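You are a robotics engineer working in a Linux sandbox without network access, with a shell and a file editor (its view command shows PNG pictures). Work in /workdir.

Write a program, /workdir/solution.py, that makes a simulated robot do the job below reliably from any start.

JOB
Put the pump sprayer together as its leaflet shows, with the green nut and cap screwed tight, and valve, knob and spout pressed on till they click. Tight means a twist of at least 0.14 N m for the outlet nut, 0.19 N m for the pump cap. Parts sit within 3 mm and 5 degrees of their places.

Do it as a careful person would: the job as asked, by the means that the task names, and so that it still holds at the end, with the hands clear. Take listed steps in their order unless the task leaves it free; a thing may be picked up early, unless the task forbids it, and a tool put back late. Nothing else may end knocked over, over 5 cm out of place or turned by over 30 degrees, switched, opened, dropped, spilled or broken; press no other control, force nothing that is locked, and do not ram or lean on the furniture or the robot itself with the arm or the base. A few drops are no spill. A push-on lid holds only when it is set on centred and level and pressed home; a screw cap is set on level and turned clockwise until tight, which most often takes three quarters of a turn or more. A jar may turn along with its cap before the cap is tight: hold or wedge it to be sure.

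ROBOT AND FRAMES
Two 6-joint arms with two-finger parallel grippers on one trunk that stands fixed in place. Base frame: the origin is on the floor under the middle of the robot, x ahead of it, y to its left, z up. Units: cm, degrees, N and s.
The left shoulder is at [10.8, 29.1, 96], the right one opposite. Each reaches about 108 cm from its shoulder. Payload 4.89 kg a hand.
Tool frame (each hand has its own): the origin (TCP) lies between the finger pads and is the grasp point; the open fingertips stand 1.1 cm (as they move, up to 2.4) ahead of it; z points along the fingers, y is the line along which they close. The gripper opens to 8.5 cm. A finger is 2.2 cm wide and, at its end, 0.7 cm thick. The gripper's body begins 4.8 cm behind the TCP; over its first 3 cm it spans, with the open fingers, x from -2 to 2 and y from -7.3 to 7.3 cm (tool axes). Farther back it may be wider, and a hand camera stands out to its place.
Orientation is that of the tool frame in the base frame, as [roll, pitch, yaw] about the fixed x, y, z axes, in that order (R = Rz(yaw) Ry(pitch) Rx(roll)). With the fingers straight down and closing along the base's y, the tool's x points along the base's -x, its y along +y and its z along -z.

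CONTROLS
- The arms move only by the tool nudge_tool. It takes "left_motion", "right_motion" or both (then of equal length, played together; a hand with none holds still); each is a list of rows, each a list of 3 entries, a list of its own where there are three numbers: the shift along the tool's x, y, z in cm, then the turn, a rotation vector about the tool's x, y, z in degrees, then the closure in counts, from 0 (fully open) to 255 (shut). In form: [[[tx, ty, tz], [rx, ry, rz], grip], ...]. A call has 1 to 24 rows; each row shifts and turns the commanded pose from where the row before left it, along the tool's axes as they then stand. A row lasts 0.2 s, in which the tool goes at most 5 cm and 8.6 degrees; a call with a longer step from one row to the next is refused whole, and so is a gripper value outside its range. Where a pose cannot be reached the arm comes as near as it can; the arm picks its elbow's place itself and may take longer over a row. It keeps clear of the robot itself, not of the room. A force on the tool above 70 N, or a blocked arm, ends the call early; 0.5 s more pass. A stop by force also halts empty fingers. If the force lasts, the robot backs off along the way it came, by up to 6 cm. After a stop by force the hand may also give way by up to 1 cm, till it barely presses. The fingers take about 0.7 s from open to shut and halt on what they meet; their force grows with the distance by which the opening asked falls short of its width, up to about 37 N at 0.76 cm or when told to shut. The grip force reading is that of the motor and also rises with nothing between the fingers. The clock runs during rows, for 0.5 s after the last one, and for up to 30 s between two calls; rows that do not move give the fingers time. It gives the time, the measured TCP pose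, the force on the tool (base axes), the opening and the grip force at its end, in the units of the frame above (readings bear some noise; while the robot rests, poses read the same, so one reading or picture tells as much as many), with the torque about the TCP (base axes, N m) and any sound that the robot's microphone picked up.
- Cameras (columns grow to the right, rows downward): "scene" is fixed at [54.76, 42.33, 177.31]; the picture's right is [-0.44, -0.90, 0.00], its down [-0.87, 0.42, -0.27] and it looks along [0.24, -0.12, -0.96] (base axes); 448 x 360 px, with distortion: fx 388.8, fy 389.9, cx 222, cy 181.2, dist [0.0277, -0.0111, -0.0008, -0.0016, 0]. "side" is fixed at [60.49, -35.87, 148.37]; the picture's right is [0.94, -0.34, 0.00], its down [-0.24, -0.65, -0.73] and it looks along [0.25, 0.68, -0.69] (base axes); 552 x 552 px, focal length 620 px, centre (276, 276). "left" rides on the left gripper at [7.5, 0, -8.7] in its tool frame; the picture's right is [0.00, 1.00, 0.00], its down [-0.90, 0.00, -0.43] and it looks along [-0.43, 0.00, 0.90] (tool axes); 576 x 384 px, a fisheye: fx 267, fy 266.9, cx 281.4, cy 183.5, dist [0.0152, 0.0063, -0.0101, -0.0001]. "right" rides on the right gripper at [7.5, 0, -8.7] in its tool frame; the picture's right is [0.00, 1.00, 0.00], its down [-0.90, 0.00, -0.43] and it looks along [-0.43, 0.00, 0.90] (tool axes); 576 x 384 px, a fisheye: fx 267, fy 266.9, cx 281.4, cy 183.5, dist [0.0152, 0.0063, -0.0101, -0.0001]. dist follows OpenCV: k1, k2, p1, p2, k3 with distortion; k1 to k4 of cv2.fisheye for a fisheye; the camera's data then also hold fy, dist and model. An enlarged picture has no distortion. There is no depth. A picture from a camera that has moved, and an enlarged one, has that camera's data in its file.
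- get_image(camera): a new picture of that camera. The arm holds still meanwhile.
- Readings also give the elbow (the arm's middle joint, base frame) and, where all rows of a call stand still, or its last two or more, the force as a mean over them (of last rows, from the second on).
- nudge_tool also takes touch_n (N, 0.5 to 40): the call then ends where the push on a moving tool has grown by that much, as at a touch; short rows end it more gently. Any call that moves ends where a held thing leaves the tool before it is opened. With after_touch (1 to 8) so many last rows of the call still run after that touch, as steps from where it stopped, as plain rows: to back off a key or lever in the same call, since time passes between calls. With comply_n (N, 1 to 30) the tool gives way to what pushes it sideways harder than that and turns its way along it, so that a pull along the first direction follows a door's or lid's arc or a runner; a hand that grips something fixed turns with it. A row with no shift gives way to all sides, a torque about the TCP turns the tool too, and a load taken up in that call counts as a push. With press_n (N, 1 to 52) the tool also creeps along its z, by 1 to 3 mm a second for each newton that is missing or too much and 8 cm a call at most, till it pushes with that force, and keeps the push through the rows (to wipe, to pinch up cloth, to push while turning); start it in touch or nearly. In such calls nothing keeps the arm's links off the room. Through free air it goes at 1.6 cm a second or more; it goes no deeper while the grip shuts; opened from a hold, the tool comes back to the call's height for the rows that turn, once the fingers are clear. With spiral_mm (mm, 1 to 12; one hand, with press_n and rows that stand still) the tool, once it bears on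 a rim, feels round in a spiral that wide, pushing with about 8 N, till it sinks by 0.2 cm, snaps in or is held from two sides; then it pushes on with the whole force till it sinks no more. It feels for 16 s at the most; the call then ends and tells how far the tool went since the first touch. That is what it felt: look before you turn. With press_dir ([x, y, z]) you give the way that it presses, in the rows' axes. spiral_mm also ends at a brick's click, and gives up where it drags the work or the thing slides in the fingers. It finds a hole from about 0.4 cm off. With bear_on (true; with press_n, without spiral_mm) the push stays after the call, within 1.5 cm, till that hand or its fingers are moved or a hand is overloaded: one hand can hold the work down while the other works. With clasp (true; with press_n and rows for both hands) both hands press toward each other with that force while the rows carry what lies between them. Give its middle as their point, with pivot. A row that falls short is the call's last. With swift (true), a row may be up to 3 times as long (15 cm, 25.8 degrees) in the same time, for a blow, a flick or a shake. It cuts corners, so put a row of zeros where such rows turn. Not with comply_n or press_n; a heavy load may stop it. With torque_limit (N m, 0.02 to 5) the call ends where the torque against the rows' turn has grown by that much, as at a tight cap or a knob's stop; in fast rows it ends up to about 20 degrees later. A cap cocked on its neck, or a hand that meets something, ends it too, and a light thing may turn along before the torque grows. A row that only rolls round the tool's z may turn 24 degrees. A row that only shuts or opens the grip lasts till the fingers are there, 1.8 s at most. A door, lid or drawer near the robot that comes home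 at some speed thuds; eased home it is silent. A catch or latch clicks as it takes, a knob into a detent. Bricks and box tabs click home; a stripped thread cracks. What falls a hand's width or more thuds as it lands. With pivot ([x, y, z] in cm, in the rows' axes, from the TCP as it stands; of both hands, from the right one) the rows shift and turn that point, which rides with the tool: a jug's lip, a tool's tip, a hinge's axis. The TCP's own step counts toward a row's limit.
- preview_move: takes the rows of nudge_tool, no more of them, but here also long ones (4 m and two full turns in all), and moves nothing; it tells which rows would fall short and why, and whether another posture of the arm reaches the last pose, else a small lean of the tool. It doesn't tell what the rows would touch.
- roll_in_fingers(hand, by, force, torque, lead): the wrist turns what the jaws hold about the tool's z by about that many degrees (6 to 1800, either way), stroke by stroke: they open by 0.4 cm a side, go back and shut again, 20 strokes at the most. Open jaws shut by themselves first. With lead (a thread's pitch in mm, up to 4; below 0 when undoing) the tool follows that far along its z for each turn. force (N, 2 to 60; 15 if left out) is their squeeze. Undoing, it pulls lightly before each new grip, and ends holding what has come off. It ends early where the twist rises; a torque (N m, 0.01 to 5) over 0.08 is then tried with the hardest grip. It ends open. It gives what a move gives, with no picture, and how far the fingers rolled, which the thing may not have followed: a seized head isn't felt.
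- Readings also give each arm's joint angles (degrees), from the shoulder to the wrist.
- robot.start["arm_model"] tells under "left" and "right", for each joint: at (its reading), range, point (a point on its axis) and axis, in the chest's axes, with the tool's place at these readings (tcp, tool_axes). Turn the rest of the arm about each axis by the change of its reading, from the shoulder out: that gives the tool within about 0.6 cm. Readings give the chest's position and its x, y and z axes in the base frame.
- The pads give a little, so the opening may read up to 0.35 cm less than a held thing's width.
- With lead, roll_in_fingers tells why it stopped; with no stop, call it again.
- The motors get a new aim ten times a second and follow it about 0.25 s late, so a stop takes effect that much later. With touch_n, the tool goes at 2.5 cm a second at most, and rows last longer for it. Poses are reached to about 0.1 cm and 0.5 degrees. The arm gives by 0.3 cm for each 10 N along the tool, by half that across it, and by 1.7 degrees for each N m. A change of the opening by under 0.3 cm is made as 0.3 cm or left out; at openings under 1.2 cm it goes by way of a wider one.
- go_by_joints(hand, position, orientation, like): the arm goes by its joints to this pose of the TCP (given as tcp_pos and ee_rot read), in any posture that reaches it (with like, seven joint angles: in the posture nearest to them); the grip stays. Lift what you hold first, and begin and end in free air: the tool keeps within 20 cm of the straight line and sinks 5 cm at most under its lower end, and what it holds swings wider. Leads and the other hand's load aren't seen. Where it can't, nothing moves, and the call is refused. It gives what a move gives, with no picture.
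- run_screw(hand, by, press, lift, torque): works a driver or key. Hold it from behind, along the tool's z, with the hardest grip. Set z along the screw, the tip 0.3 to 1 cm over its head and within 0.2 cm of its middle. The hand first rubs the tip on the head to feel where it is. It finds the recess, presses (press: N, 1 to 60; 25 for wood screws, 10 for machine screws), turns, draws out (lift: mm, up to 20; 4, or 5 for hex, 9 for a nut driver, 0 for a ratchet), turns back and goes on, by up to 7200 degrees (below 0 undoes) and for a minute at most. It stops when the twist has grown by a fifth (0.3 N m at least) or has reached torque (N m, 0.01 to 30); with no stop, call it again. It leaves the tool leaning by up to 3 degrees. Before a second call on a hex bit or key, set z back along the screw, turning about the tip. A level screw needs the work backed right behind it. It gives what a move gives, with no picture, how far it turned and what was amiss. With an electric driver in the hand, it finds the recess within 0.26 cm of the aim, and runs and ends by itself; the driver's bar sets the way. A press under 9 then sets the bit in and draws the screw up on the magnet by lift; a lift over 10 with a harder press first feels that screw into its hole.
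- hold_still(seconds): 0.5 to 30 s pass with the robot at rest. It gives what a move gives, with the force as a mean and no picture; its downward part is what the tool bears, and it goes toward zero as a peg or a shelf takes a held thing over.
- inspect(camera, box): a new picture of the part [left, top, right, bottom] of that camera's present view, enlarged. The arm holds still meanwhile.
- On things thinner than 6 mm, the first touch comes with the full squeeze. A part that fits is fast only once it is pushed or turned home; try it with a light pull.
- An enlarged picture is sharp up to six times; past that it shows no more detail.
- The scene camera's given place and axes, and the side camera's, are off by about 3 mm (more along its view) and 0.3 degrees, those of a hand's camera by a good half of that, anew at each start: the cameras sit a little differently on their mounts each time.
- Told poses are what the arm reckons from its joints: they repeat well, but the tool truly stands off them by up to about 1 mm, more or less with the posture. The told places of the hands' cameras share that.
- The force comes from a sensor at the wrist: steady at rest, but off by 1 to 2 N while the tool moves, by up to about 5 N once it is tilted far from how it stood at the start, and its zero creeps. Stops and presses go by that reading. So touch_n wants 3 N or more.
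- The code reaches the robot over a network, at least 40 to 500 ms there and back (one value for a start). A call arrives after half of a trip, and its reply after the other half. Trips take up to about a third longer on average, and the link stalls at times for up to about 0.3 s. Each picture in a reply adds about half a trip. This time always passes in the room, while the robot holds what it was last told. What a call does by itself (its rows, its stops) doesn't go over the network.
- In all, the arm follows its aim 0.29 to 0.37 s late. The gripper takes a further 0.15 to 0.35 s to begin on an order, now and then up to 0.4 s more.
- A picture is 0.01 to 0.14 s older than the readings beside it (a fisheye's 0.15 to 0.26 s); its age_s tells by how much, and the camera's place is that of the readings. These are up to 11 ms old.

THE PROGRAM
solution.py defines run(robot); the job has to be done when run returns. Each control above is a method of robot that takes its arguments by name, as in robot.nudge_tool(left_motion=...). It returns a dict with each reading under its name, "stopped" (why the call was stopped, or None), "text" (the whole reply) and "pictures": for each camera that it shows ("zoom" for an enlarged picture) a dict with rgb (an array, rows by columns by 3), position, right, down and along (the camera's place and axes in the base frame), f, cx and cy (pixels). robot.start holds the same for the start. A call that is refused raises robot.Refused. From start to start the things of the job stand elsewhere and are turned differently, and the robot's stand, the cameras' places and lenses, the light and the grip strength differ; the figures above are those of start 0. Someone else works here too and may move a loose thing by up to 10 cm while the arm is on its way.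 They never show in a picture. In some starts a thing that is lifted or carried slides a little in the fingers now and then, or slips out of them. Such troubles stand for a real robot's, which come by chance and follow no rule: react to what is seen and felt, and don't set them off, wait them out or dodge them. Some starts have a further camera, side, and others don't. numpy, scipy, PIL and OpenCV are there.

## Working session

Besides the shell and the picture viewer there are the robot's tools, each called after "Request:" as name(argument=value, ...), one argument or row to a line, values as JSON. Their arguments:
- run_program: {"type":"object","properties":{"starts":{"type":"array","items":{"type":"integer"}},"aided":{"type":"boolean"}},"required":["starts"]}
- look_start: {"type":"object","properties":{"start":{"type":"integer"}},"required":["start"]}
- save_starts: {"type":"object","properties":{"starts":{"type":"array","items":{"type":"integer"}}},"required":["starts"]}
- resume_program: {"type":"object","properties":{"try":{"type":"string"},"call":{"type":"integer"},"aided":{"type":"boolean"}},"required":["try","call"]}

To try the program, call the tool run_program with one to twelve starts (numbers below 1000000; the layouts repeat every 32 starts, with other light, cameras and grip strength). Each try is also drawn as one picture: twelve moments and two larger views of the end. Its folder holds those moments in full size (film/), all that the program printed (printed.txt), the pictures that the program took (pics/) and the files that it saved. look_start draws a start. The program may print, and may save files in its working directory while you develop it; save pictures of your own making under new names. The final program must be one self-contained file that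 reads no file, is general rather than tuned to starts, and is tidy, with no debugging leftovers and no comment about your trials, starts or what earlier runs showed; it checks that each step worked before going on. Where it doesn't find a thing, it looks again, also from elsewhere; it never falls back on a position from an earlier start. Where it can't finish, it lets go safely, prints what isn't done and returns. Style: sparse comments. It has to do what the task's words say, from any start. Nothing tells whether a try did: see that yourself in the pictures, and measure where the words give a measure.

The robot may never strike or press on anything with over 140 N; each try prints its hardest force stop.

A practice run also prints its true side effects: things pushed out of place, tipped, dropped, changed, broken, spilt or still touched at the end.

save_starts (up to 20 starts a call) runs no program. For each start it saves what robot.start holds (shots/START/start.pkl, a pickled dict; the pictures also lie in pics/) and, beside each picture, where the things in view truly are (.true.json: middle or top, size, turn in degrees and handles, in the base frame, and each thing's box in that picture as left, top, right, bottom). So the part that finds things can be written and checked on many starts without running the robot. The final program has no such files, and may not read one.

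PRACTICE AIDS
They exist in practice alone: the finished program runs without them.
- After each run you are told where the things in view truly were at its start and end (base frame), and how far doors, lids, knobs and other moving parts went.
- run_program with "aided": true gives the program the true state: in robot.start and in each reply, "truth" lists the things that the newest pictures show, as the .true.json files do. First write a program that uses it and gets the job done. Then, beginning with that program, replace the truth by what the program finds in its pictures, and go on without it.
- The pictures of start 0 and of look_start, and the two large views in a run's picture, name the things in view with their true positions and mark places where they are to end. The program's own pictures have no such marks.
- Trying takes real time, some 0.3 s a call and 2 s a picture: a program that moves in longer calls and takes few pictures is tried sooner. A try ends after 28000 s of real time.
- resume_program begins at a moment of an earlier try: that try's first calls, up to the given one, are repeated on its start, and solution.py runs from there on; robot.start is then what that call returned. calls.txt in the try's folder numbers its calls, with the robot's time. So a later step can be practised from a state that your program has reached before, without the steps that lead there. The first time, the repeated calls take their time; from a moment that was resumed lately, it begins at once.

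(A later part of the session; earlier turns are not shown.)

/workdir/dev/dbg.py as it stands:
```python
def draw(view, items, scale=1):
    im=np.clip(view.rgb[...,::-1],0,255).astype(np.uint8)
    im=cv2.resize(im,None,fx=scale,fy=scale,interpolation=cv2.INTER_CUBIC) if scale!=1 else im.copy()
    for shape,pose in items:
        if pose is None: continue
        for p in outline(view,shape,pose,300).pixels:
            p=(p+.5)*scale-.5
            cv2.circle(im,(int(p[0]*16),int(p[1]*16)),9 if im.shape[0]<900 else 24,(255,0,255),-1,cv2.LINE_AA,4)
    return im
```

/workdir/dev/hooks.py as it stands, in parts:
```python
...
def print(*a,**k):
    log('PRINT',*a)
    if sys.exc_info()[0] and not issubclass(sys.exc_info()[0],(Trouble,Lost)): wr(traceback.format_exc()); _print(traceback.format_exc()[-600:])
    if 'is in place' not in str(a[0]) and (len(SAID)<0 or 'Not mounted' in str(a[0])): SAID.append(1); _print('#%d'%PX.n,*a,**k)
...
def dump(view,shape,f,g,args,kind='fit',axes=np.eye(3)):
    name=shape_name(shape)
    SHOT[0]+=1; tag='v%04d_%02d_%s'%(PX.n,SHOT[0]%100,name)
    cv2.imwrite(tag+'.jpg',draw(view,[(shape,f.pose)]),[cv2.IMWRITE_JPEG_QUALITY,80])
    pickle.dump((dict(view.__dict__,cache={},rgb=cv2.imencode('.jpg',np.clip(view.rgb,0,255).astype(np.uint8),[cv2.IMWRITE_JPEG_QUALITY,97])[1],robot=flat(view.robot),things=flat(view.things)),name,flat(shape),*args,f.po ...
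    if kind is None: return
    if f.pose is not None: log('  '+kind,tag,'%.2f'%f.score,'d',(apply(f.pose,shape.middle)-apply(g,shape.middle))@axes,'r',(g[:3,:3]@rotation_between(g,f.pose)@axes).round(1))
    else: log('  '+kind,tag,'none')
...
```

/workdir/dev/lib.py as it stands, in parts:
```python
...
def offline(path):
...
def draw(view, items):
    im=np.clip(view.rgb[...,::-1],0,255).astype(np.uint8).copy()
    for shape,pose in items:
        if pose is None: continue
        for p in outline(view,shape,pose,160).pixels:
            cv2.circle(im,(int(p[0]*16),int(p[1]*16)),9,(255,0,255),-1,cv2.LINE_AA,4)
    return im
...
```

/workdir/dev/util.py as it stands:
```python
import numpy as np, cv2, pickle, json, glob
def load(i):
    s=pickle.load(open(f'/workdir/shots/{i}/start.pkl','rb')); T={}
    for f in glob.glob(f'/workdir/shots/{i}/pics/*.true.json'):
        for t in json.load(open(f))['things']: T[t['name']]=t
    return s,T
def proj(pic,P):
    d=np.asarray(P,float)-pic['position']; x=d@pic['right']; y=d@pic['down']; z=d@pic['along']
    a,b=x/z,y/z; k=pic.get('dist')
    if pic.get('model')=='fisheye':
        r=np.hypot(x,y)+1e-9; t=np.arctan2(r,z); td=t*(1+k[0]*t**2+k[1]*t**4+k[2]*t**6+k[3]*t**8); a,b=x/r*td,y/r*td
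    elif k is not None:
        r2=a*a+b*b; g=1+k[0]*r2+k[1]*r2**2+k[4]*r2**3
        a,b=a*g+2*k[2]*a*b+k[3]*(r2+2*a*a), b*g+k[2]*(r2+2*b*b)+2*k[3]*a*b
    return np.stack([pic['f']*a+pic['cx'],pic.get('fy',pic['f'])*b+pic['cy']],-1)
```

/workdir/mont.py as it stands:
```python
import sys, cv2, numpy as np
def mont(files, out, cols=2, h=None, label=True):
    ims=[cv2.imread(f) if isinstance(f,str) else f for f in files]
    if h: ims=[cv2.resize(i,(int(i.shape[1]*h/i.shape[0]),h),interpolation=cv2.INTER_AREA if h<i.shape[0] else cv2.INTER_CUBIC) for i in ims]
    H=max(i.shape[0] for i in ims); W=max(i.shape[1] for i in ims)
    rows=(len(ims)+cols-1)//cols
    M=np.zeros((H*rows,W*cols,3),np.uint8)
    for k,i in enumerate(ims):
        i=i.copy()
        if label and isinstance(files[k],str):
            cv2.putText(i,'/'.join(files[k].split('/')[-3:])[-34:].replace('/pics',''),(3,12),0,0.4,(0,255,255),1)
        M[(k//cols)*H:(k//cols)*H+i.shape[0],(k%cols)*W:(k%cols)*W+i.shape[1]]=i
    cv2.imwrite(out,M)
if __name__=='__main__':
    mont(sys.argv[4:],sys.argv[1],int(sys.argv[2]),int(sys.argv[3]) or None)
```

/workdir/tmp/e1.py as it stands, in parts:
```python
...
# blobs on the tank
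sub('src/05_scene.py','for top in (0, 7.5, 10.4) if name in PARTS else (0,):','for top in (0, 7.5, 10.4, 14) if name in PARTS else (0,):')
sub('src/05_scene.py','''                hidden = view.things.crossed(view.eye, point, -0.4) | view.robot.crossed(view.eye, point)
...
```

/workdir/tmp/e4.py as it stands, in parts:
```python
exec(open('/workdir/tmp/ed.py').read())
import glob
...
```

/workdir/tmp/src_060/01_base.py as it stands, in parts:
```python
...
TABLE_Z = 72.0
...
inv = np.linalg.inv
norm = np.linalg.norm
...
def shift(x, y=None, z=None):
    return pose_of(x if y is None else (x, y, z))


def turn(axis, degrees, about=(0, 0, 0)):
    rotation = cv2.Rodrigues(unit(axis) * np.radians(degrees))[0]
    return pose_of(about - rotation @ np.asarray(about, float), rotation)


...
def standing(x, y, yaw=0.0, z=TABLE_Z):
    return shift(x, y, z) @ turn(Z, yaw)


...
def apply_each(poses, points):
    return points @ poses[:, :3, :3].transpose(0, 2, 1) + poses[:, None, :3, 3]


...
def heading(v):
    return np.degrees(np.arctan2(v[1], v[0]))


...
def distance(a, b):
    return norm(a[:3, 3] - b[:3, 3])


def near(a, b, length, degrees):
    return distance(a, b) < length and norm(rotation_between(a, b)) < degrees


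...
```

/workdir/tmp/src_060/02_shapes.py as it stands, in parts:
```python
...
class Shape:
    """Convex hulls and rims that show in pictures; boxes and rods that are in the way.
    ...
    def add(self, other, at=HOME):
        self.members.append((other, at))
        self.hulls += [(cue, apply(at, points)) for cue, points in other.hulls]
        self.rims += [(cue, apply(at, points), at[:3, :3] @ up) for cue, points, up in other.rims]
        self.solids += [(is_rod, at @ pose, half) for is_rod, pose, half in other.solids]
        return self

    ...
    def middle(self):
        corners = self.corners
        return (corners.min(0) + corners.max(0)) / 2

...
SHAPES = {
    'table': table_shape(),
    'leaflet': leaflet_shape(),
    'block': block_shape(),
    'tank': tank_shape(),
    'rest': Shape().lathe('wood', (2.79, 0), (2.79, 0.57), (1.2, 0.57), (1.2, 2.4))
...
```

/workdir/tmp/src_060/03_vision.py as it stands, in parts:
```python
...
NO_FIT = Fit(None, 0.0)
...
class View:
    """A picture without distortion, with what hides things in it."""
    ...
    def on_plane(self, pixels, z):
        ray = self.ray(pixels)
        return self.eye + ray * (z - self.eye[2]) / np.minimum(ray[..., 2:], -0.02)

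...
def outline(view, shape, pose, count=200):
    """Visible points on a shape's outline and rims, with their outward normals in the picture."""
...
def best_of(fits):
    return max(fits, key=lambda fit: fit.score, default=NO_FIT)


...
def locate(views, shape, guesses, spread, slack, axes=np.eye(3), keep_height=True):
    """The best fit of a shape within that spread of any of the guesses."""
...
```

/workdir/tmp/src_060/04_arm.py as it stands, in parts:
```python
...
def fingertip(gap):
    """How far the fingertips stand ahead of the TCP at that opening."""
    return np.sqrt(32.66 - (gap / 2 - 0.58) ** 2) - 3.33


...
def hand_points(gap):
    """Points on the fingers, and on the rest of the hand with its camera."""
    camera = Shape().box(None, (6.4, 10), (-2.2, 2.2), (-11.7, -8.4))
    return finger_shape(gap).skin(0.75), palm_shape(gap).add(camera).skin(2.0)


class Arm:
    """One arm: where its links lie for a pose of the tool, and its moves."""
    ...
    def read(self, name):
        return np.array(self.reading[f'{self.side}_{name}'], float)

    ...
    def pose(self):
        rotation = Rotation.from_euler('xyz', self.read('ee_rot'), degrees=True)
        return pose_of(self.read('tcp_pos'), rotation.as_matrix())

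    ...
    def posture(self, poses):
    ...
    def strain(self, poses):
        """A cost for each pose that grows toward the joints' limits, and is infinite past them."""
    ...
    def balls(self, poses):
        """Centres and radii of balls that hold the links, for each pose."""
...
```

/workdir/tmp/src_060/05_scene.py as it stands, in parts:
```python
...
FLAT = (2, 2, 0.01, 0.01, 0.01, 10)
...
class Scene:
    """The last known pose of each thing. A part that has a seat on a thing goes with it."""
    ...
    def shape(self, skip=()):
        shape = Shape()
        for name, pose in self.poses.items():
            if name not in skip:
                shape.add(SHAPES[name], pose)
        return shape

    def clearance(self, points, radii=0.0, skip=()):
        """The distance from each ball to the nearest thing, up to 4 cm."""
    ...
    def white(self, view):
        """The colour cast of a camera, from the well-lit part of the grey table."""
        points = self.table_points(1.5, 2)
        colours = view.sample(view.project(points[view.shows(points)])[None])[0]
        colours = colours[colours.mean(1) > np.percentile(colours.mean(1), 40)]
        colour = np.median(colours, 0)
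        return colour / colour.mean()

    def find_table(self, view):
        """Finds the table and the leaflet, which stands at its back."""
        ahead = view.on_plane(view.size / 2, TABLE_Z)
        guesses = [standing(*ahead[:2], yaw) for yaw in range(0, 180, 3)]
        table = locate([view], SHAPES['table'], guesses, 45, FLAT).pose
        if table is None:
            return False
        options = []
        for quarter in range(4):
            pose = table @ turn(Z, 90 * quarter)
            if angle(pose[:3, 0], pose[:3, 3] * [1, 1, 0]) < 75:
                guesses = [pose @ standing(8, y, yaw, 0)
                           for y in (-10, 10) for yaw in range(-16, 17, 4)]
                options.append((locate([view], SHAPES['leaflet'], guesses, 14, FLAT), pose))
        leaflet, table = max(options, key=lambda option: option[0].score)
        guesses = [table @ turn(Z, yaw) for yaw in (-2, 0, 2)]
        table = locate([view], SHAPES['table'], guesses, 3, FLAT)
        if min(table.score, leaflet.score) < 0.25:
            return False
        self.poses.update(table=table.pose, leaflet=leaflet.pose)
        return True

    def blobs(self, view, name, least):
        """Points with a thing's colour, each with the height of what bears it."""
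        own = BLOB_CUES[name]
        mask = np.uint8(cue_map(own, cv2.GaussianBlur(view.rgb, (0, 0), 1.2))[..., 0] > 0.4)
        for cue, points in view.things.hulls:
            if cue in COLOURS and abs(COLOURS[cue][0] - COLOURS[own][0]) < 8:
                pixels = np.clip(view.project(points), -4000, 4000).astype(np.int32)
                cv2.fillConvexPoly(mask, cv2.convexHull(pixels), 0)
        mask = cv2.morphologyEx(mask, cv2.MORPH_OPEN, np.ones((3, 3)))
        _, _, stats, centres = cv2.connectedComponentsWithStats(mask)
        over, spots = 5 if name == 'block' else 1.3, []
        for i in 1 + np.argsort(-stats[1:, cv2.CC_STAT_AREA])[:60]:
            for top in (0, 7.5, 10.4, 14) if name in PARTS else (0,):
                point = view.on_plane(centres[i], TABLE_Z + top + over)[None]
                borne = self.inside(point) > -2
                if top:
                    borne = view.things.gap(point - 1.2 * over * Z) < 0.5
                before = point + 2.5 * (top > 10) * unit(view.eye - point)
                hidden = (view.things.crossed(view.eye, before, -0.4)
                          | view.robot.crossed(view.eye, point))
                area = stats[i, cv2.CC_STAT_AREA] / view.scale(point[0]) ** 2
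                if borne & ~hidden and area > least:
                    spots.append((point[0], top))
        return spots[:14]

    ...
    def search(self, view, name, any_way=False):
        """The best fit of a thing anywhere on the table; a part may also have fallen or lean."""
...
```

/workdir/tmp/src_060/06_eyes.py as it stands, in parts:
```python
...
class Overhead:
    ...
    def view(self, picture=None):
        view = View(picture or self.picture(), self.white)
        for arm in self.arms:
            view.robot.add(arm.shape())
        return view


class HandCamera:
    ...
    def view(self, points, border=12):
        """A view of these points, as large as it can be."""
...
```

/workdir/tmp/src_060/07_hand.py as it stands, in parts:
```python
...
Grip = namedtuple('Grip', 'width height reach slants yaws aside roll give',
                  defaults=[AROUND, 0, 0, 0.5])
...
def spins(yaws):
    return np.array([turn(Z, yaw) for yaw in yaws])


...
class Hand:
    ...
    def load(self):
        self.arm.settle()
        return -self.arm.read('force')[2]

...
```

```bash
cd /workdir && cat > tmp/g2.py <<'EOF'
exec(open('dev/lib.py').read())
from multiprocessing import Pool
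def one(st):
    pic=pickle.load(open(f'tmp/surv/{st}.pkl','rb')); v=View(pic); sc=Scene(); t=time.process_time()
    ok=sc.find_table(v)
    if not ok: return st,None
    T,L=sc.poses['table'],sc.poses['leaflet']
    ft=locate([v],SHAPES['table'],[T],1,FLAT); fl=locate([v],SHAPES['leaflet'],[L],1,FLAT)
    k=sc.search(View(pic,sc.white(v)),'tank')
    l=inv(T)@L
    return st,dict(T=T,L=L,K=k.pose,txt='%3d %2d T %s %4.0f %.2f L %s %4.1f %.2f %.2f K %s %.2f'%(st,st%32,T[:2,3].round(),heading(T[:3,0]),ft.score,l[:2,3].round(1),heading(l[:3,0]),fl.score,outline(v,SHAPES['leaflet'],L).share,None if k.pose is None else (inv(T)@k.pose)[:2,3].round(),k.score))
sts=sorted((int(os.path.basename(f)[:-4]) for f in glob.glob('tmp/surv/*.pkl')),key=lambda s:(s%32,s))
with Pool(2) as p: R=dict(p.map(one,sts))
pickle.dump(R,open('tmp/tables.pkl','wb'))
for s in sts: print(R[s]['txt'] if R[s] else (s,None))
EOF
time OMP_NUM_THREADS=1 python3 tmp/g2.py
```

```text
  0  0 T [96. 30.]    0 0.62 L [11.   0.7]  4.6 0.60 0.83 K [-10.   9.] 0.79
 96  0 T [96. 29.]    0 0.71 L [10.9  0.8]  5.1 0.68 0.96 K [-10.   9.] 0.78
224  0 T [96. 29.]   -0 0.73 L [11.   0.8]  5.0 0.66 1.00 K [-10.   9.] 0.79
  1  1 T [86. 25.]    0 0.78 L [10.4 -4.7]  1.7 0.67 0.78 K [-1.  7.] 0.80
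 33  1 T [86. 25.]    0 0.75 L [10.6 -4.8]  1.6 0.83 0.61 K [-1.  7.] 0.79
 65  1 T [86. 25.]    0 0.67 L [10.6 -4.8]  1.7 0.71 0.82 K [-1.  7.] 0.77
129  1 T [86. 25.]   -0 0.74 L [11.9 -4.8]  1.9 0.69 0.83 K [-1.  7.] 0.81
321  1 T [86. 25.]    0 0.59 L [11.5 -4.8]  1.5 0.56 0.77 K [-1.  6.] 0.79
  2  2 T [80. 35.]    0 0.69 L [12.2  1.6] -1.9 0.65 0.85 K [-6.  6.] 0.74
 34  2 T [81. 35.]   -0 0.76 L [12.4  0.9] -2.1 0.51 0.85 K [-6.  6.] 0.75
 66  2 T [80. 34.]   -0 0.67 L [11.4  2. ] -1.9 0.60 0.87 K [-6.  6.] 0.78
322  2 T [81. 34.]    0 0.66 L [11.3  1.6] -2.0 0.72 0.64 K [-6.  6.] 0.75
  3  3 T [91. 25.]   -0 0.78 L [ 11.2 -10.7]  5.3 0.59 0.94 K [-13.   8.] 0.81
 35  3 T [91. 25.]   -0 0.72 L [ 10.6 -11.4]  5.9 0.63 0.84 K [-13.   7.] 0.74
 67  3 T [91. 24.]   -0 0.72 L [  9.7 -10.9]  5.4 0.74 0.80 K [-13.   8.] 0.76
131  3 T [90. 26.]    0 0.72 L [  9.6 -12. ]  5.6 0.57 0.92 K [-13.   7.] 0.79
323  3 T [91. 25.]    0 0.75 L [ 11.4 -11.2]  5.3 0.57 0.95 K [-12.   8.] 0.82
  4  4 T [ 75. -47.]  -45 0.79 L [12.1  4.1] -0.1 0.53 0.79 K [-11.   7.] 0.78
 36  4 T [ 74. -47.]  -45 0.62 L [11.7  4.3] -0.1 0.69 0.82 K [-11.   8.] 0.75
324  4 T [ 75. -47.]  -45 0.73 L [11.8  3.8] -0.1 0.69 0.81 K [-11.   7.] 0.80
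  5  5 T [80. 25.]   -0 0.69 L [11.3 -3.2] -2.6 0.74 0.82 K [-5.  4.] 0.79
325  5 T [81. 25.]    0 0.73 L [12.5 -3.2] -2.9 0.70 0.79 K [-5.  4.] 0.83
  6  6 T [86. 24.]   -0 0.66 L [11.1 -3.8]  0.7 0.82 0.63 K [-13.   8.] 0.79
 38  6 T [86. 25.]    0 0.69 L [11.2 -3.9]  0.7 0.72 0.78 K [-13.   8.] 0.81
 70  6 T [85. 25.]   -0 0.66 L [10.9 -4.2]  0.5 0.61 0.81 K [-13.   7.] 0.75
134  6 T [86. 25.]    0 0.74 L [12.6 -3.9]  0.6 0.61 0.89 K [-13.   8.] 0.77
326  6 T [86. 24.]    0 0.77 L [11.3 -3.9]  0.7 0.77 0.72 K [-12.   8.] 0.81
  7  7 T [91. 24.]    0 0.71 L [13.3  8.2]  3.5 0.65 0.89 K [-11.   9.] 0.78
 39  7 T [91. 25.]    0 0.70 L [13.4  8.2]  3.3 0.61 0.91 K [-11.   9.] 0.80
 71  7 T [90. 24.]    0 0.68 L [11.6  8.4]  3.2 0.73 0.57 K [-11.   9.] 0.87
135  7 T [91. 25.]    0 0.72 L [11.9  8.1]  3.1 0.69 0.83 K [-11.   9.] 0.80
327  7 T [91. 24.]    0 0.69 L [12.9  8.3]  3.3 0.59 1.00 K [-11.   9.] 0.82
  8  8 T [91. 35.]    0 0.78 L [12.6 -3.3]  3.7 0.73 0.62 K [-10.  10.] 0.81
 40  8 T [91. 35.]    0 0.79 L [13.7 -3.1]  3.8 0.57 1.00 K [-10.  10.] 0.82
328  8 T [91. 34.]    0 0.74 L [12.3 -3.3]  3.7 0.60 0.96 K [-10.  10.] 0.75
  9  9 T [86. 30.]    0 0.65 L [12.   1.1] -0.4 0.68 0.82 K [-8.  6.] 0.75
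 73  9 T [86. 30.]    0 0.64 L [11.9  1.1] -0.6 0.75 0.73 K [-8.  6.] 0.82
137  9 T [85. 30.]   -0 0.76 L [13.1  1.4] -0.1 0.62 1.00 K [-8.  6.] 0.77
329  9 T [85. 29.]   -0 0.62 L [12.   1.4] -0.2 0.71 0.78 K [-8.  6.] 0.76
 10 10 T [101.  29.]   -0 0.77 L [12.6 -3.4]  0.8 0.60 1.00 K [-12.   8.] 0.80
 42 10 T [101.  30.]    0 0.87 L [11.2 -3.8]  0.6 0.68 0.56 K [-12.   8.] 0.86
330 10 T [101.  30.]    0 0.66 L [12.3 -3.9]  0.7 0.66 0.97 K [-12.   8.] 0.75
 11 11 T [86. 35.]   -0 0.77 L [12.6 -1.2] -5.9 0.65 1.00 K [-13.   7.] 0.78
331 11 T [46. 34.]   90 0.42 L [  9.9 -32.4]  0.1 0.41 1.00 K None 0.00
 12 12 T [91. 30.]   -0 0.67 L [13.   7.7] -3.7 0.64 1.00 K [-3.  2.] 0.79
 44 12 T [90. 30.]    0 0.62 L [11.7  7.8] -3.9 0.61 0.91 K [-3.  2.] 0.76
108 12 T [90. 31.]    0 0.75 L [11.8  7.7] -4.0 0.50 0.88 K [-3.  2.] 0.77
236 12 T [91. 30.]   -0 0.63 L [13.1  7.9] -3.9 0.66 1.00 K [-3.  2.] 0.79
 13 13 T [90. 29.]   -0 0.67 L [ 6.9 10.8] -6.2 0.51 0.94 K [-6.  1.] 0.81
 77 13 T [90. 30.]    0 0.66 L [ 6.2 10.5] -6.6 0.62 1.00 K [-6.  0.] 0.77
141 13 T [63. 30.]   88 0.45 L [ 12.2 -17.3]  1.7 0.43 1.00 K [  1. -22.] 0.85
333 13 T [90. 30.]   -0 0.69 L [ 5.2 10.7] -6.5 0.53 1.00 K [-6.  0.] 0.84
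 14 14 T [ 74. -32.]  -45 0.63 L [11.5 -4.6] -4.4 0.68 0.89 K [-13.   8.] 0.80
 15 15 T [86. 29.]   -0 0.73 L [5.  5.4]  8.0 0.84 0.64 K [-15.   6.] 0.79
 79 15 T [86. 30.]    0 0.76 L [5.6 4.7]  7.5 0.68 0.76 K [-15.   5.] 0.69
111 15 T [86. 29.]   -0 0.73 L [5.4 5.2]  8.0 0.68 0.81 K [-15.   6.] 0.82
239 15 T [86. 30.]    0 0.73 L [5.2 5.1]  7.8 0.62 0.82 K [-15.   6.] 0.80
 16 16 T [91. 25.]    0 0.61 L [ 8.9 -1.1]  0.3 0.68 1.00 K [-10.   7.] 0.77
112 16 T [91. 25.]   -0 0.72 L [ 7.8 -1.2]  0.5 0.74 0.78 K [-10.   7.] 0.82
240 16 T [91. 25.]    0 0.74 L [ 7.8 -1.1]  0.4 0.80 0.63 K [-10.   7.] 0.78
 17 17 T [86. 30.]    0 0.74 L [9.8 3.4]  3.4 0.74 0.61 K [-22.   8.] 0.78
 18 18 T [90. 25.]   -0 0.79 L [8.6 8.2] -0.4 0.72 0.69 K [-11.   6.] 0.84
146 18 T [91. 25.]    0 0.77 L [8.3 8.1] -0.3 0.77 0.56 K [-11.   6.] 0.80
 19 19 T [ 75. -46.]  -45 0.61 L [9.9 4.2] -2.8 0.71 0.77 K [-8.  6.] 0.76
115 19 T [ 75. -47.]  -45 0.62 L [9.9 4.3] -2.4 0.79 0.59 K [-8.  6.] 0.82
243 19 T [ 74. -47.]  -45 0.73 L [10.1  4.4] -2.3 0.76 0.59 K [-8.  6.] 0.79
 20 20 T [86. 30.]   -0 0.74 L [12.2  8.5] -2.9 0.63 0.85 K [ -3. -12.] 0.77
148 20 T [86. 29.]   -0 0.65 L [11.4  8.8] -3.2 0.66 0.84 K [ -3. -11.] 0.74
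 21 21 T [81. 29.]    0 0.64 L [11.3 -1.7] -2.0 0.59 0.76 K [-20.   6.] 0.84
117 21 T [81. 30.]   -0 0.61 L [10.9 -1.5] -2.0 0.62 0.85 K [-20.   6.] 0.85
245 21 T [81. 29.]    0 0.72 L [12.5 -1.9] -1.9 0.67 0.80 K [-20.   6.] 0.86
 22 22 T [86. 25.]    0 0.68 L [11.4  5.5] -5.7 0.73 0.73 K [-3. -1.] 0.78
 23 23 T [91. 25.]   -0 0.77 L [12.9 -1.5]  0.1 0.68 0.95 K [-9.  8.] 0.78
 24 24 T [81. 35.]    0 0.72 L [8.4 3.8] -0.9 0.65 0.76 K [-10.   9.] 0.73
 25 25 T [85. 30.]   -0 0.63 L [9.6 6.1]  4.2 0.49 0.89 K [-12.   8.] 0.79
 26 26 T [ 75. -47.]  -45 0.65 L [10.5  8.5] -0.2 0.55 0.76 K [-8.  8.] 0.83
122 26 T [ 75. -47.]  -45 0.78 L [10.8  8.5] -0.1 0.73 0.70 K [-7.  8.] 0.79
 27 27 T [90. 30.]   -0 0.69 L [9.4 6.3] -7.2 0.55 1.00 K [-12.   8.] 0.85
 28 28 T [91. 30.]   -0 0.77 L [13.   2.5] -0.4 0.64 0.88 K [-9.  7.] 0.74
 29 29 T [81. 29.]   -0 0.75 L [11.1 -5.1] -6.1 0.66 0.79 K [-13.   8.] 0.82
125 29 T [81. 30.]    0 0.78 L [12.4 -5.3] -6.2 0.61 0.94 K [-12.   8.] 0.78
 30 30 T [91. 24.]   -0 0.65 L [11.2 -1.7] -0.6 0.73 0.79 K [-13.   8.] 0.87
 31 31 T [ 71. -43.]  -45 0.72 L [10.1  0.1]  1.0 0.64 1.00 K [-15.   7.] 0.83
real	3m22.731s
user	6m13.909s
sys	0m3.434s
```

```bash
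cd /workdir && cat > tmp/g3.py <<'EOF'
exec(open('dev/lib.py').read())
from multiprocessing import Pool
R=pickle.load(open('tmp/tables.pkl','rb'))
def truth(st):
    s=min(k for k in R if k%32==st%32); return R[s]['T'],R[s]['L']
def options(view):
    ahead = view.on_plane(view.size / 2, TABLE_Z)[:2]
    tables = [locate([view], SHAPES['table'], [standing(*ahead + spot, yaw) for yaw in range(0, 90, 3)], 11, FLAT)
              for spot in itertools.product(range(-40, 41, 20), repeat=2)]
    return sorted(tables,key=lambda f:-f.score)
def one(st):
    pic=pickle.load(open(f'tmp/surv/{st}.pkl','rb')); v=View(pic); t=time.process_time()
    T,L=truth(st); fs=[f for f in options(v) if f.score]
    good=[f.score for f in fs if distance(f.pose,T)<3]; bad=[f.score for f in fs if distance(f.pose,T)>=3]
    return st,max(good,default=0),max(bad,default=0),time.process_time()-t,norm(v.on_plane(v.size/2,72)-T[:3,3])
with Pool(2) as p: X_=p.map(one,list(R))
X_.sort(key=lambda r:r[1]-r[2])
for r in X_[:10]: print('%d good %.2f bad %.2f cpu %.0f off %.0f'%r)
print(np.array(X_).min(0),np.array(X_).max(0))
EOF
time OMP_NUM_THREADS=1 python3 tmp/g3.py
```

```text
324 good 0.61 bad 0.69 cpu 2 off 19
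36 good 0.55 bad 0.63 cpu 2 off 18
243 good 0.59 bad 0.66 cpu 3 off 20
115 good 0.55 bad 0.61 cpu 2 off 19
19 good 0.54 bad 0.58 cpu 2 off 16
71 good 0.69 bad 0.66 cpu 2 off 19
16 good 0.65 bad 0.62 cpu 2 off 12
31 good 0.58 bad 0.54 cpu 2 off 10
17 good 0.67 bad 0.62 cpu 2 off 13
73 good 0.64 bad 0.58 cpu 2 off 18
[0.   0.54 0.46 1.79 3.22] [333.     0.87   0.75   2.62  39.4 ]
real	1m44.581s
user	3m3.838s
sys	0m0.600s
```

Request:
save_starts(
  starts=[1003,1005,1035,1037,1067,1069,1099,1101,1131,1133,1000,1001,1002,1004,1006,1007,1008,1009,1010,1011],
)

```text
shots/1003: start.pkl, pics/000_scene.true.json, pics/000_right.true.json, pics/000_left.true.json, pics/000_side.true.json
shots/1005: start.pkl, pics/000_scene.true.json, pics/000_right.true.json, pics/000_left.true.json, pics/000_side.true.json
shots/1035: start.pkl, pics/000_scene.true.json, pics/000_right.true.json, pics/000_left.true.json, pics/000_side.true.json
shots/1037: start.pkl, pics/000_scene.true.json, pics/000_right.true.json, pics/000_left.true.json, pics/000_side.true.json
shots/1067: start.pkl, pics/000_scene.true.json, pics/000_right.true.json, pics/000_left.true.json, pics/000_side.true.json
shots/1069: start.pkl, pics/000_scene.true.json, pics/000_right.true.json, pics/000_left.true.json, pics/000_side.true.json
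shots/1099: start.pkl, pics/000_scene.true.json, pics/000_right.true.json, pics/000_left.true.json, pics/000_side.true.json
shots/1101: start.pkl, pics/000_scene.true.json, pics/000_right.true.json, pics/000_left.true.json, pics/000_side.true.json
shots/1131: start.pkl, pics/000_scene.true.json, pics/000_right.true.json, pics/000_left.true.json, pics/000_side.true.json
shots/1133: start.pkl, pics/000_scene.true.json, pics/000_right.true.json, pics/000_left.true.json, pics/000_side.true.json
shots/1000: start.pkl, pics/000_scene.true.json, pics/000_right.true.json, pics/000_left.true.json, pics/000_side.true.json
shots/1001: start.pkl, pics/000_scene.true.json, pics/000_right.true.json, pics/000_left.true.json, pics/000_side.true.json
shots/1002: start.pkl, pics/000_scene.true.json, pics/000_right.true.json, pics/000_left.true.json, pics/000_side.true.json
shots/1004: start.pkl, pics/000_scene.true.json, pics/000_right.true.json, pics/000_left.true.json, pics/000_side.true.json
shots/1006: start.pkl, pics/000_scene.true.json, pics/000_right.true.json, pics/000_left.true.json, pics/000_side.true.json
shots/1007: start.pkl, pics/000_scene.true.json, pics/000_right.true.json, pics/000_left.true.json, pics/000_side.true.json
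shots/1008: start.pkl, pics/000_scene.true.json, pics/000_right.true.json, pics/000_left.true.json, pics/000_side.true.json
shots/1009: start.pkl, pics/000_scene.true.json, pics/000_right.true.json, pics/000_left.true.json, pics/000_side.true.json
shots/1010: start.pkl, pics/000_scene.true.json, pics/000_right.true.json, pics/000_left.true.json, pics/000_side.true.json
shots/1011: start.pkl, pics/000_scene.true.json, pics/000_right.true.json, pics/000_left.true.json, pics/000_side.true.json
```

```bash
cd /workdir && cat > tmp/g4.py <<'EOF'
exec(open('dev/lib.py').read())
from multiprocessing import Pool
R=pickle.load(open('tmp/tables.pkl','rb'))
def truth(st):
    s=min(k for k in R if k%32==st%32); return R[s]['T'],R[s]['L']
def options(view):
    ahead = view.on_plane(view.size / 2, TABLE_Z)[:2]
    out=[]
    ls = [locate([view], SHAPES['leaflet'], [standing(*ahead + spot, heading(ahead+spot)+yaw) for yaw in range(-60, 61, 4)], 11, FLAT)
              for spot in itertools.product(range(-60, 61, 20), repeat=2)]
    for l in sorted(ls,key=lambda f:-f.score)[:6]:
        view.things=Shape().add(SHAPES['leaflet'],l.pose)
        t=locate([view],SHAPES['table'],[l.pose@standing(-10,0,yaw,0) for yaw in range(-12,13,2)],16,FLAT)
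        view.things=Shape()
        out.append((l,t))
    return out
def one(st):
    pic=pickle.load(open(f'tmp/surv/{st}.pkl','rb')); v=View(pic); t=time.process_time()
    T,L=truth(st); fs=[f for f in options(v) if f[1].score]
    ok=lambda f: near(f[1].pose,T,3,3) and near(f[0].pose,L,4,3)
    key=lambda f:f[0].score+f[1].score
    good=max([f for f in fs if ok(f)],key=key,default=(NO_FIT,NO_FIT)); bad=max([f for f in fs if not ok(f)],key=key,default=(NO_FIT,NO_FIT))
    return st,good[0].score,good[1].score,bad[0].score,bad[1].score,time.process_time()-t,norm(v.on_plane(v.size/2,72)-L[:3,3]),0 if not bad[0].score else distance(bad[0].pose,L),0 if not bad[0].score else distance(bad[1].pose,T)
if __name__=='__main__':
  with Pool(2) as p: X_=p.map(one,list(R))
  X_.sort(key=lambda r:r[1]+r[2]-r[3]-r[4])
  for r in X_[:12]: print('%d good %.2f %.2f bad %.2f %.2f cpu %.0f off %.0f; bad off by %.0f %.0f'%r)
  print(np.array(X_).min(0),np.array(X_).max(0))
EOF
time OMP_NUM_THREADS=1 python3 tmp/g4.py
```

```text
245 good 0.54 0.80 bad 0.54 0.78 cpu 3 off 25; bad off by 11 0
331 good 0.59 0.71 bad 0.45 0.81 cpu 4 off 35; bad off by 21 1
321 good 0.57 0.83 bad 0.53 0.78 cpu 3 off 32; bad off by 11 0
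239 good 0.50 0.90 bad 0.45 0.82 cpu 3 off 23; bad off by 21 1
77 good 0.61 0.76 bad 0.48 0.73 cpu 4 off 29; bad off by 11 0
5 good 0.59 0.78 bad 0.50 0.71 cpu 3 off 23; bad off by 11 0
44 good 0.61 0.68 bad 0.44 0.68 cpu 4 off 29; bad off by 12 1
27 good 0.59 0.82 bad 0.45 0.79 cpu 4 off 23; bad off by 11 0
29 good 0.66 0.86 bad 0.49 0.86 cpu 4 off 27; bad off by 11 0
36 good 0.69 0.67 bad 0.46 0.72 cpu 4 off 30; bad off by 11 1
39 good 0.61 0.85 bad 0.47 0.81 cpu 3 off 28; bad off by 12 1
66 good 0.60 0.78 bad 0.45 0.74 cpu 3 off 23; bad off by 12 1
[ 0.    0.5   0.67  0.39  0.34  2.52 14.37  7.37  0.  ] [333.     0.84   0.92   0.58   0.92   4.57  47.82  84.02  70.5 ]
real	2m33.003s
user	4m49.521s
sys	0m0.366s
```

View /workdir/runs/060_start330/film.png

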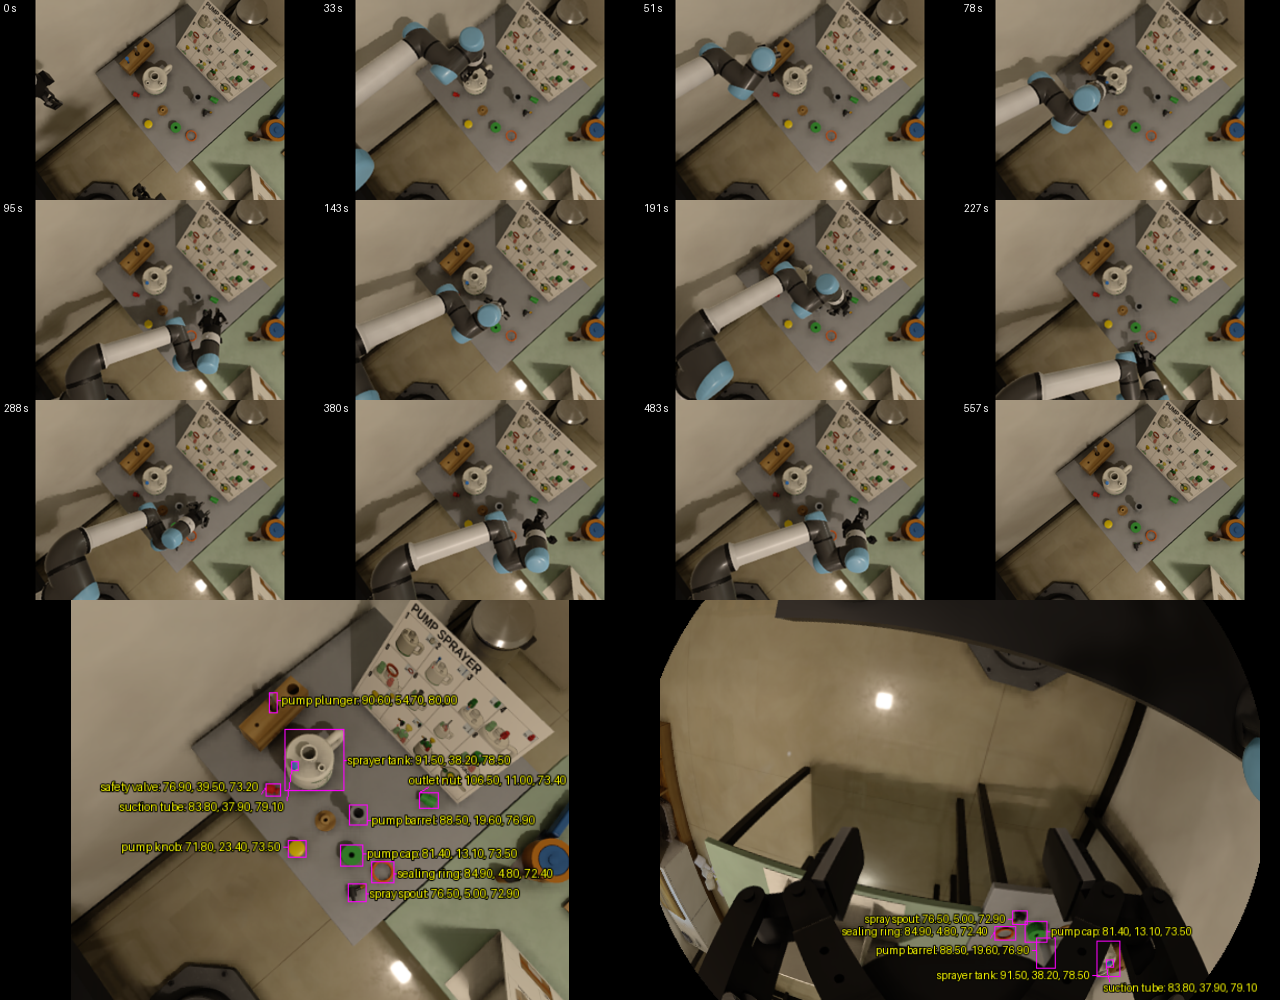

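```bash
cd /workdir && cat tmp/ed.py; cat > tmp/p1.py <<'EOF'
exec(open('tmp/ed.py').read())
f='src/05_scene.py'; s=open(f).read()
a=s.index('    def find_table'); b=s.index('    def blobs')
s=s[:a]+'''    def find_table(self, view):
        """Finds the leaflet, which faces the robot, and the table at whose back it stands."""
        def fit(name, pose, yaws, spread):
            guesses = [pose @ turn(Z, yaw) for yaw in yaws]
            return locate([view], SHAPES[name], guesses, spread, FLAT)

        ahead = view.on_plane(view.size / 2, TABLE_Z)[:2]
        spots = ahead + list(itertools.product(range(-60, 61, 20), repeat=2))
        leads = [fit('leaflet', standing(*spot, heading(spot)), range(-60, 61, 4), 11)
                 for spot in spots]
        least = 1.05
        for lead in sorted(leads, key=lambda lead: -lead.score)[:6]:
            leaflet = best_of([lead, fit('leaflet', lead.pose, range(-3, 4), 2)])
            view.things = Shape().add(SHAPES['leaflet'], leaflet.pose)
            table = fit('table', leaflet.pose @ shift(-10, 0, 0), range(-14, 15), 17)
            view.things = Shape()
            if table.score + 1.2 * leaflet.score > least:
                least = table.score + 1.2 * leaflet.score
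                self.poses.update(table=table.pose, leaflet=leaflet.pose)
        return 'table' in self.poses

'''+s[b:]
open(f,'w').write(s)
EOF
python3 tmp/p1.py; cat > tmp/g5.py <<'EOF'
exec(open('dev/lib.py').read())
from multiprocessing import Pool
R=pickle.load(open('tmp/tables.pkl','rb'))
def truth(st):
    s=min(k for k in R if k%32==st%32); return R[s]['T'],R[s]['L']
def view_for(st):
    if st<1000: return View(pickle.load(open(f'tmp/surv/{st}.pkl','rb')))
    s,_=load(st); p=dict(s['pictures']['scene']); k=2.8
    K=np.array([[p['f'],0,p['cx']],[0,p.get('fy',p['f']),p['cy']],[0,0,1]]); K2=np.array([[p['f']*k,0,p['cx']*k],[0,p['f']*k,p['cy']*k],[0,0,1]])
    h,w=p['rgb'].shape[:2]; m=cv2.initUndistortRectifyMap(K,np.array(p.get('dist',[0]*5),float),None,K2,(int(w*k),int(h*k)),cv2.CV_32FC1)
    p.update(rgb=cv2.remap(p['rgb'],*m,cv2.INTER_CUBIC,borderMode=cv2.BORDER_REPLICATE),f=p['f']*k,cx=p['cx']*k,cy=p['cy']*k); v=View(p)
    class RB: start=s
    for side in('left','right'): v.robot.add(Arm(RB,side).shape())
    return v
_l=locate; LOG=[]
def locate(*a,**k):
    f=_l(*a,**k); LOG.append(f); return f
def one(st):
    v=view_for(st); t=time.process_time(); T,L=truth(st); sc=Scene(); LOG.clear()
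    if not sc.find_table(v): return st,-9,0,0,99,99,0
    leads=sorted(LOG[:49],key=lambda f:-f.score)[:6]
    fs=[(best_of([leads[i],LOG[49+2*i]]),LOG[50+2*i]) for i in range(6)]
    ok=lambda f: f[1].score and near(f[1].pose,T,3,3) and near(f[0].pose,L,4,3)
    key=lambda f:1.2*f[0].score+f[1].score
    g=max([key(f) for f in fs if ok(f)],default=0); b=max([key(f) for f in fs if not ok(f)],default=0)
    return st,g-b,g,b,distance(sc.poses['table'],T),distance(sc.poses['leaflet'],L),time.process_time()-t
if __name__=='__main__':
  sts=eval(sys.argv[1])
  with Pool(2) as p: X_=p.map(one,sts)
  X_.sort(key=lambda r:r[1])
  for r in X_[:10]: print('%d margin %.2f good %.2f bad %.2f off %.1f %.1f cpu %.0f'%r)
  print(np.array(X_).min(0),np.array(X_).max(0))
EOF
time OMP_NUM_THREADS=1 python3 tmp/g5.py "list(R)+[int(d) for d in os.listdir('shots') if int(d)>=1000]"
```

```text
def sub(f,a,b,n=1):
    f='/workdir/'+f; s=open(f).read(); assert s.count(a)>=1,(f,a); open(f,'w').write(s.replace(a,b) if n==0 else s.replace(a,b,n))
def between(f,a,b,new):
    f='/workdir/'+f; s=open(f).read(); i=s.index(a); j=s.index(b,i+1) if b else len(s); open(f,'w').write(s[:i]+new+s[j:])
1069 margin -1.21 good 0.00 bad 1.21 off 68.5 81.6 cpu 7
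331 margin 0.07 good 1.42 bad 1.35 off 0.2 0.2 cpu 4
1008 margin 0.11 good 1.40 bad 1.29 off 0.9 1.0 cpu 5
321 margin 0.11 good 1.53 bad 1.41 off 0.1 0.4 cpu 4
1133 margin 0.16 good 1.42 bad 1.26 off 1.2 1.2 cpu 6
20 margin 0.17 good 1.59 bad 1.42 off 0.5 0.0 cpu 4
77 margin 0.18 good 1.49 bad 1.31 off 0.2 0.7 cpu 5
1131 margin 0.19 good 1.48 bad 1.29 off 0.2 0.2 cpu 8
1037 margin 0.19 good 1.22 bad 1.03 off 0.8 0.5 cpu 7
1007 margin 0.19 good 1.38 bad 1.19 off 1.1 0.7 cpu 6
[ 0.   -1.21  0.    0.96  0.    0.    3.13] [1133.      0.83    1.86    1.51   68.54   81.64    7.57]
real	4m1.510s
user	7m43.126s
sys	0m0.553s
```

```bash
cd /workdir && ls -d runs/*_start10 runs/*_start42; for d in runs/*_start10 runs/*_start42; do echo == $d; grep -E "plan (nut|barrel|spout)|MAKE ROOM|took nut|take nut|STUDY" $d/log.txt | head -14 | cut -c1-170; done
```

```text
runs/008_start10
runs/031_start10
runs/032_start10
runs/033_start10
runs/036_start42
runs/038_start42
runs/040_start42
== runs/008_start10
== runs/031_start10
#50 t87 plan nut inf cpu 1.1
#50 t87 PRINT MAKE ROOM nut
#50 t87 plan nut inf cpu 0.9
#50 t87 plan nut inf cpu 1.0
#50 t87 plan nut inf cpu 1.1
== runs/032_start10
#46 t86 plan nut inf cpu 1.9
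#46 t86 PRINT STUDY nut
#49 t94 plan nut inf cpu 1.8
#49 t94 plan nut inf cpu 1.3
#49 t94 plan spout 11.43 clamp tilt 35 roll -32 cpu 1.9
#49 t94 plan nut 13.6 clamp tilt 40 roll -9 cpu 1.4
#49 t94 plan barrel 2.38 up tilt 20 roll 29 cpu 0.4
#49 t94 plan nut inf cpu 1.6
#49 t94 PRINT MAKE ROOM nut barrel cpu 7
#49 t94 plan barrel 2.38 up tilt 20 roll 29 cpu 0.4
#64 t125 plan nut 13.8 clamp tilt 40 roll -9 cpu 1.2
#64 t125 plan nut 13.8 clamp tilt 40 roll -9 cpu 0.9
#64 t125 plan nut 13.7 clamp tilt 40 roll -9 cpu 1.4
#64 t125 plan barrel 1.42 up tilt 5 roll 28 cpu 0.3
== runs/033_start10
#48 t79 plan nut inf cpu 1.6
#48 t79 PRINT STUDY nut
#51 t87 plan nut inf cpu 1.7
#51 t87 plan nut inf cpu 1.2
#51 t87 plan spout 15.58 lie CLAMP tilt 35 roll -32 cpu 6.4
#51 t87 plan nut 17.89 lie CLAMP tilt 40 roll -9 cpu 1.5
#51 t87 plan barrel 3.26 up  tilt 20 roll 29 cpu 0.5
#51 t87 plan nut inf cpu 1.6
#51 t87 PRINT MAKE ROOM nut barrel cpu 11
#51 t87 plan barrel 3.26 up  tilt 20 roll 29 cpu 0.5
#66 t121 plan nut 17.32 lie CLAMP tilt 40 roll -9 cpu 1.3
#66 t121 plan nut 17.61 lie CLAMP tilt 40 roll -9 cpu 1.1
#66 t121 plan nut 17.61 lie CLAMP tilt 40 roll -9 cpu 1.4
#66 t121 plan nut 17.32 lie CLAMP tilt 40 roll -9 cpu 1.3
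== runs/036_start42
#46 t92 plan nut inf cpu 1.4
#46 t92 PRINT STUDY nut
#54 t112 plan nut inf cpu 1.5
#54 t112 plan nut inf cpu 1.1
#54 t112 plan spout 10.22 lie  tilt 46 roll 139 cpu 4.7
#54 t112 plan nut 18.23 lie CLAMP tilt 40 roll -9 cpu 1.3
#54 t112 plan barrel 2.99 up  tilt 20 roll 34 cpu 0.5
#54 t112 plan nut inf cpu 1.5
#54 t112 PRINT MAKE ROOM nut barrel cpu 9
#54 t112 plan barrel 2.99 up  tilt 20 roll 34 cpu 0.4
#69 t150 plan nut 17.77 lie CLAMP tilt 40 roll -9 cpu 1.5
#69 t150 PRINT STUDY nut
#77 t162 plan nut 17.7 lie CLAMP tilt 40 roll -9 cpu 1.4
#77 t162 plan nut 17.7 lie CLAMP tilt 40 roll -9 cpu 1.3
== runs/038_start42
== runs/040_start42
#46 t94 plan nut inf cpu 1.8
#46 t94 PRINT STUDY nut
#56 t117 plan nut inf cpu 1.7
#56 t117 plan nut inf cpu 1.3
#56 t117 plan spout 10.61 lie  tilt 46 roll 139 cpu 5.7
#56 t117 plan nut 17.64 lie CLAMP tilt 40 roll -9 cpu 1.6
#56 t117 plan barrel 3.54 up  tilt 20 roll -18 cpu 0.6
#56 t117 plan nut inf cpu 1.6
#56 t117 PRINT MAKE ROOM nut barrel cpu 11
#56 t117 plan barrel 3.54 up  tilt 20 roll -18 cpu 0.5
#71 t161 plan nut 17.53 lie CLAMP tilt 40 roll -9 cpu 1.6
#71 t161 PRINT STUDY nut
#81 t182 plan nut 18.17 lie CLAMP tilt 40 roll -9 cpu 1.4
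#81 t182 plan nut 18.31 lie CLAMP tilt 40 roll -9 cpu 1.1grep: runs/008_start10/log.txt: No such file or directory
grep: runs/038_start42/log.txt: No such file or directory
```

```bash
cd /workdir && cat > tmp/g6.py <<'EOF'
exec(open('tmp/g5.py').read().split("if __name__")[0])
st=int(sys.argv[1]); v=view_for(st); sc=Scene(); sc.find_table(v); T,L=truth(st)
print([round(f.score,2) for f in sorted(LOG[:49],key=lambda f:-f.score)[:12]],[round(distance(f.pose,L)) for f in sorted(LOG[:49],key=lambda f:-f.score)[:12]])
print(_l([v],SHAPES['leaflet'],[L],2,FLAT).score,_l([v],SHAPES['table'],[T],2,FLAT).score, heading(L[:3,0])-heading(L[:3,3]))
cv2.imwrite('tmp/t.jpg',cv2.resize(draw(v,[(SHAPES[k],p) for k,p in sc.poses.items()]),None,fx=.5,fy=.5,interpolation=cv2.INTER_AREA))
EOF
python3 tmp/g6.py 1069; cat > tmp/n1.py <<'EOF'
exec(open('dev/lib.py').read())
j,h,sc=offline('runs/040_start42/state_tube.pkl')
print({k:sc.middle(k).round(1).tolist() for k in sc.poses}, h.arm.base, sc.poses['nut'][:3,2])
for k in('barrel','spout'): sc.poses.pop(k)
part=sc.poses['nut']; arm=h.arm
rows=[]
for yaw in range(0,360,10):
  for slant in range(0,80,5):
    g=Grip(3.5,0,.6,(slant,),(yaw,),give=9)
    tip=fingertip(g.width)
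    t=(shift(sc.middle('nut'))@spins((yaw,))@turn(Y,180+slant)@shift(0,0,g.reach-tip))
    s=arm.strain(t)[0]
    if np.isfinite(s):
        fingers,palm=(apply_each(t,p) for p in hand_points(4.5))
        rows.append((yaw,slant,s,arm.posture(t).bend[0],arm.posture(t).roll[0],fingers[...,2].min()-72,sc.clearance(fingers,skip=('nut','table')).min(),sc.clearance(palm,skip=('nut',)).min(),sc.clearance(*arm.balls(t)).min(), arm.strain(shift(0,0,2.5)@t)[0]))
for r in rows:
    if r[7]>0 and r[8]>0: print('yaw %d slant %d strain %.1f bend %.0f roll %.0f tipz %.1f fing %.1f palm %.1f balls %.1f up %.1f'%r)
EOF
python3 tmp/n1.py
```

```text
[np.float64(0.49), np.float64(0.49), np.float64(0.48), np.float64(0.48), np.float64(0.45), np.float64(0.42), np.float64(0.4), np.float64(0.38), np.float64(0.36), np.float64(0.35), np.float64(0.35), np.float64(0.34)] [79, 82, 97, 2, 87, 7, 90, 14, 79, 44, 23, 30]
0.5384908048186364 0.6036832707676821 -28.80779309406054
{'table': [100.7, 29.6, 72.0], 'leaflet': [118.9, 25.9, 85.1], 'tank': [91.5, 38.2, 78.5], 'block': [90.2, 54.6, 75.7], 'tube': [83.9, 38.0, 79.1], 'plunger': [90.4, 54.6, 80.0], 'rest': [82.1, 24.1, 73.2], 'cap': [81.3, 12.9, 73.6], 'knob': [71.8, 23.2, 73.5], 'ring': [84.9, 4.5, 72.4], 'nut': [106.5, 10.8, 73.5], 'valve': [76.9, 39.5, 73.2], 'barrel': [98.5, 17.1, 77.0], 'spout': [98.8, 7.5, 72.9]} [ 5.99 42.   96.01] [-0.34  0.94  0.  ]
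```

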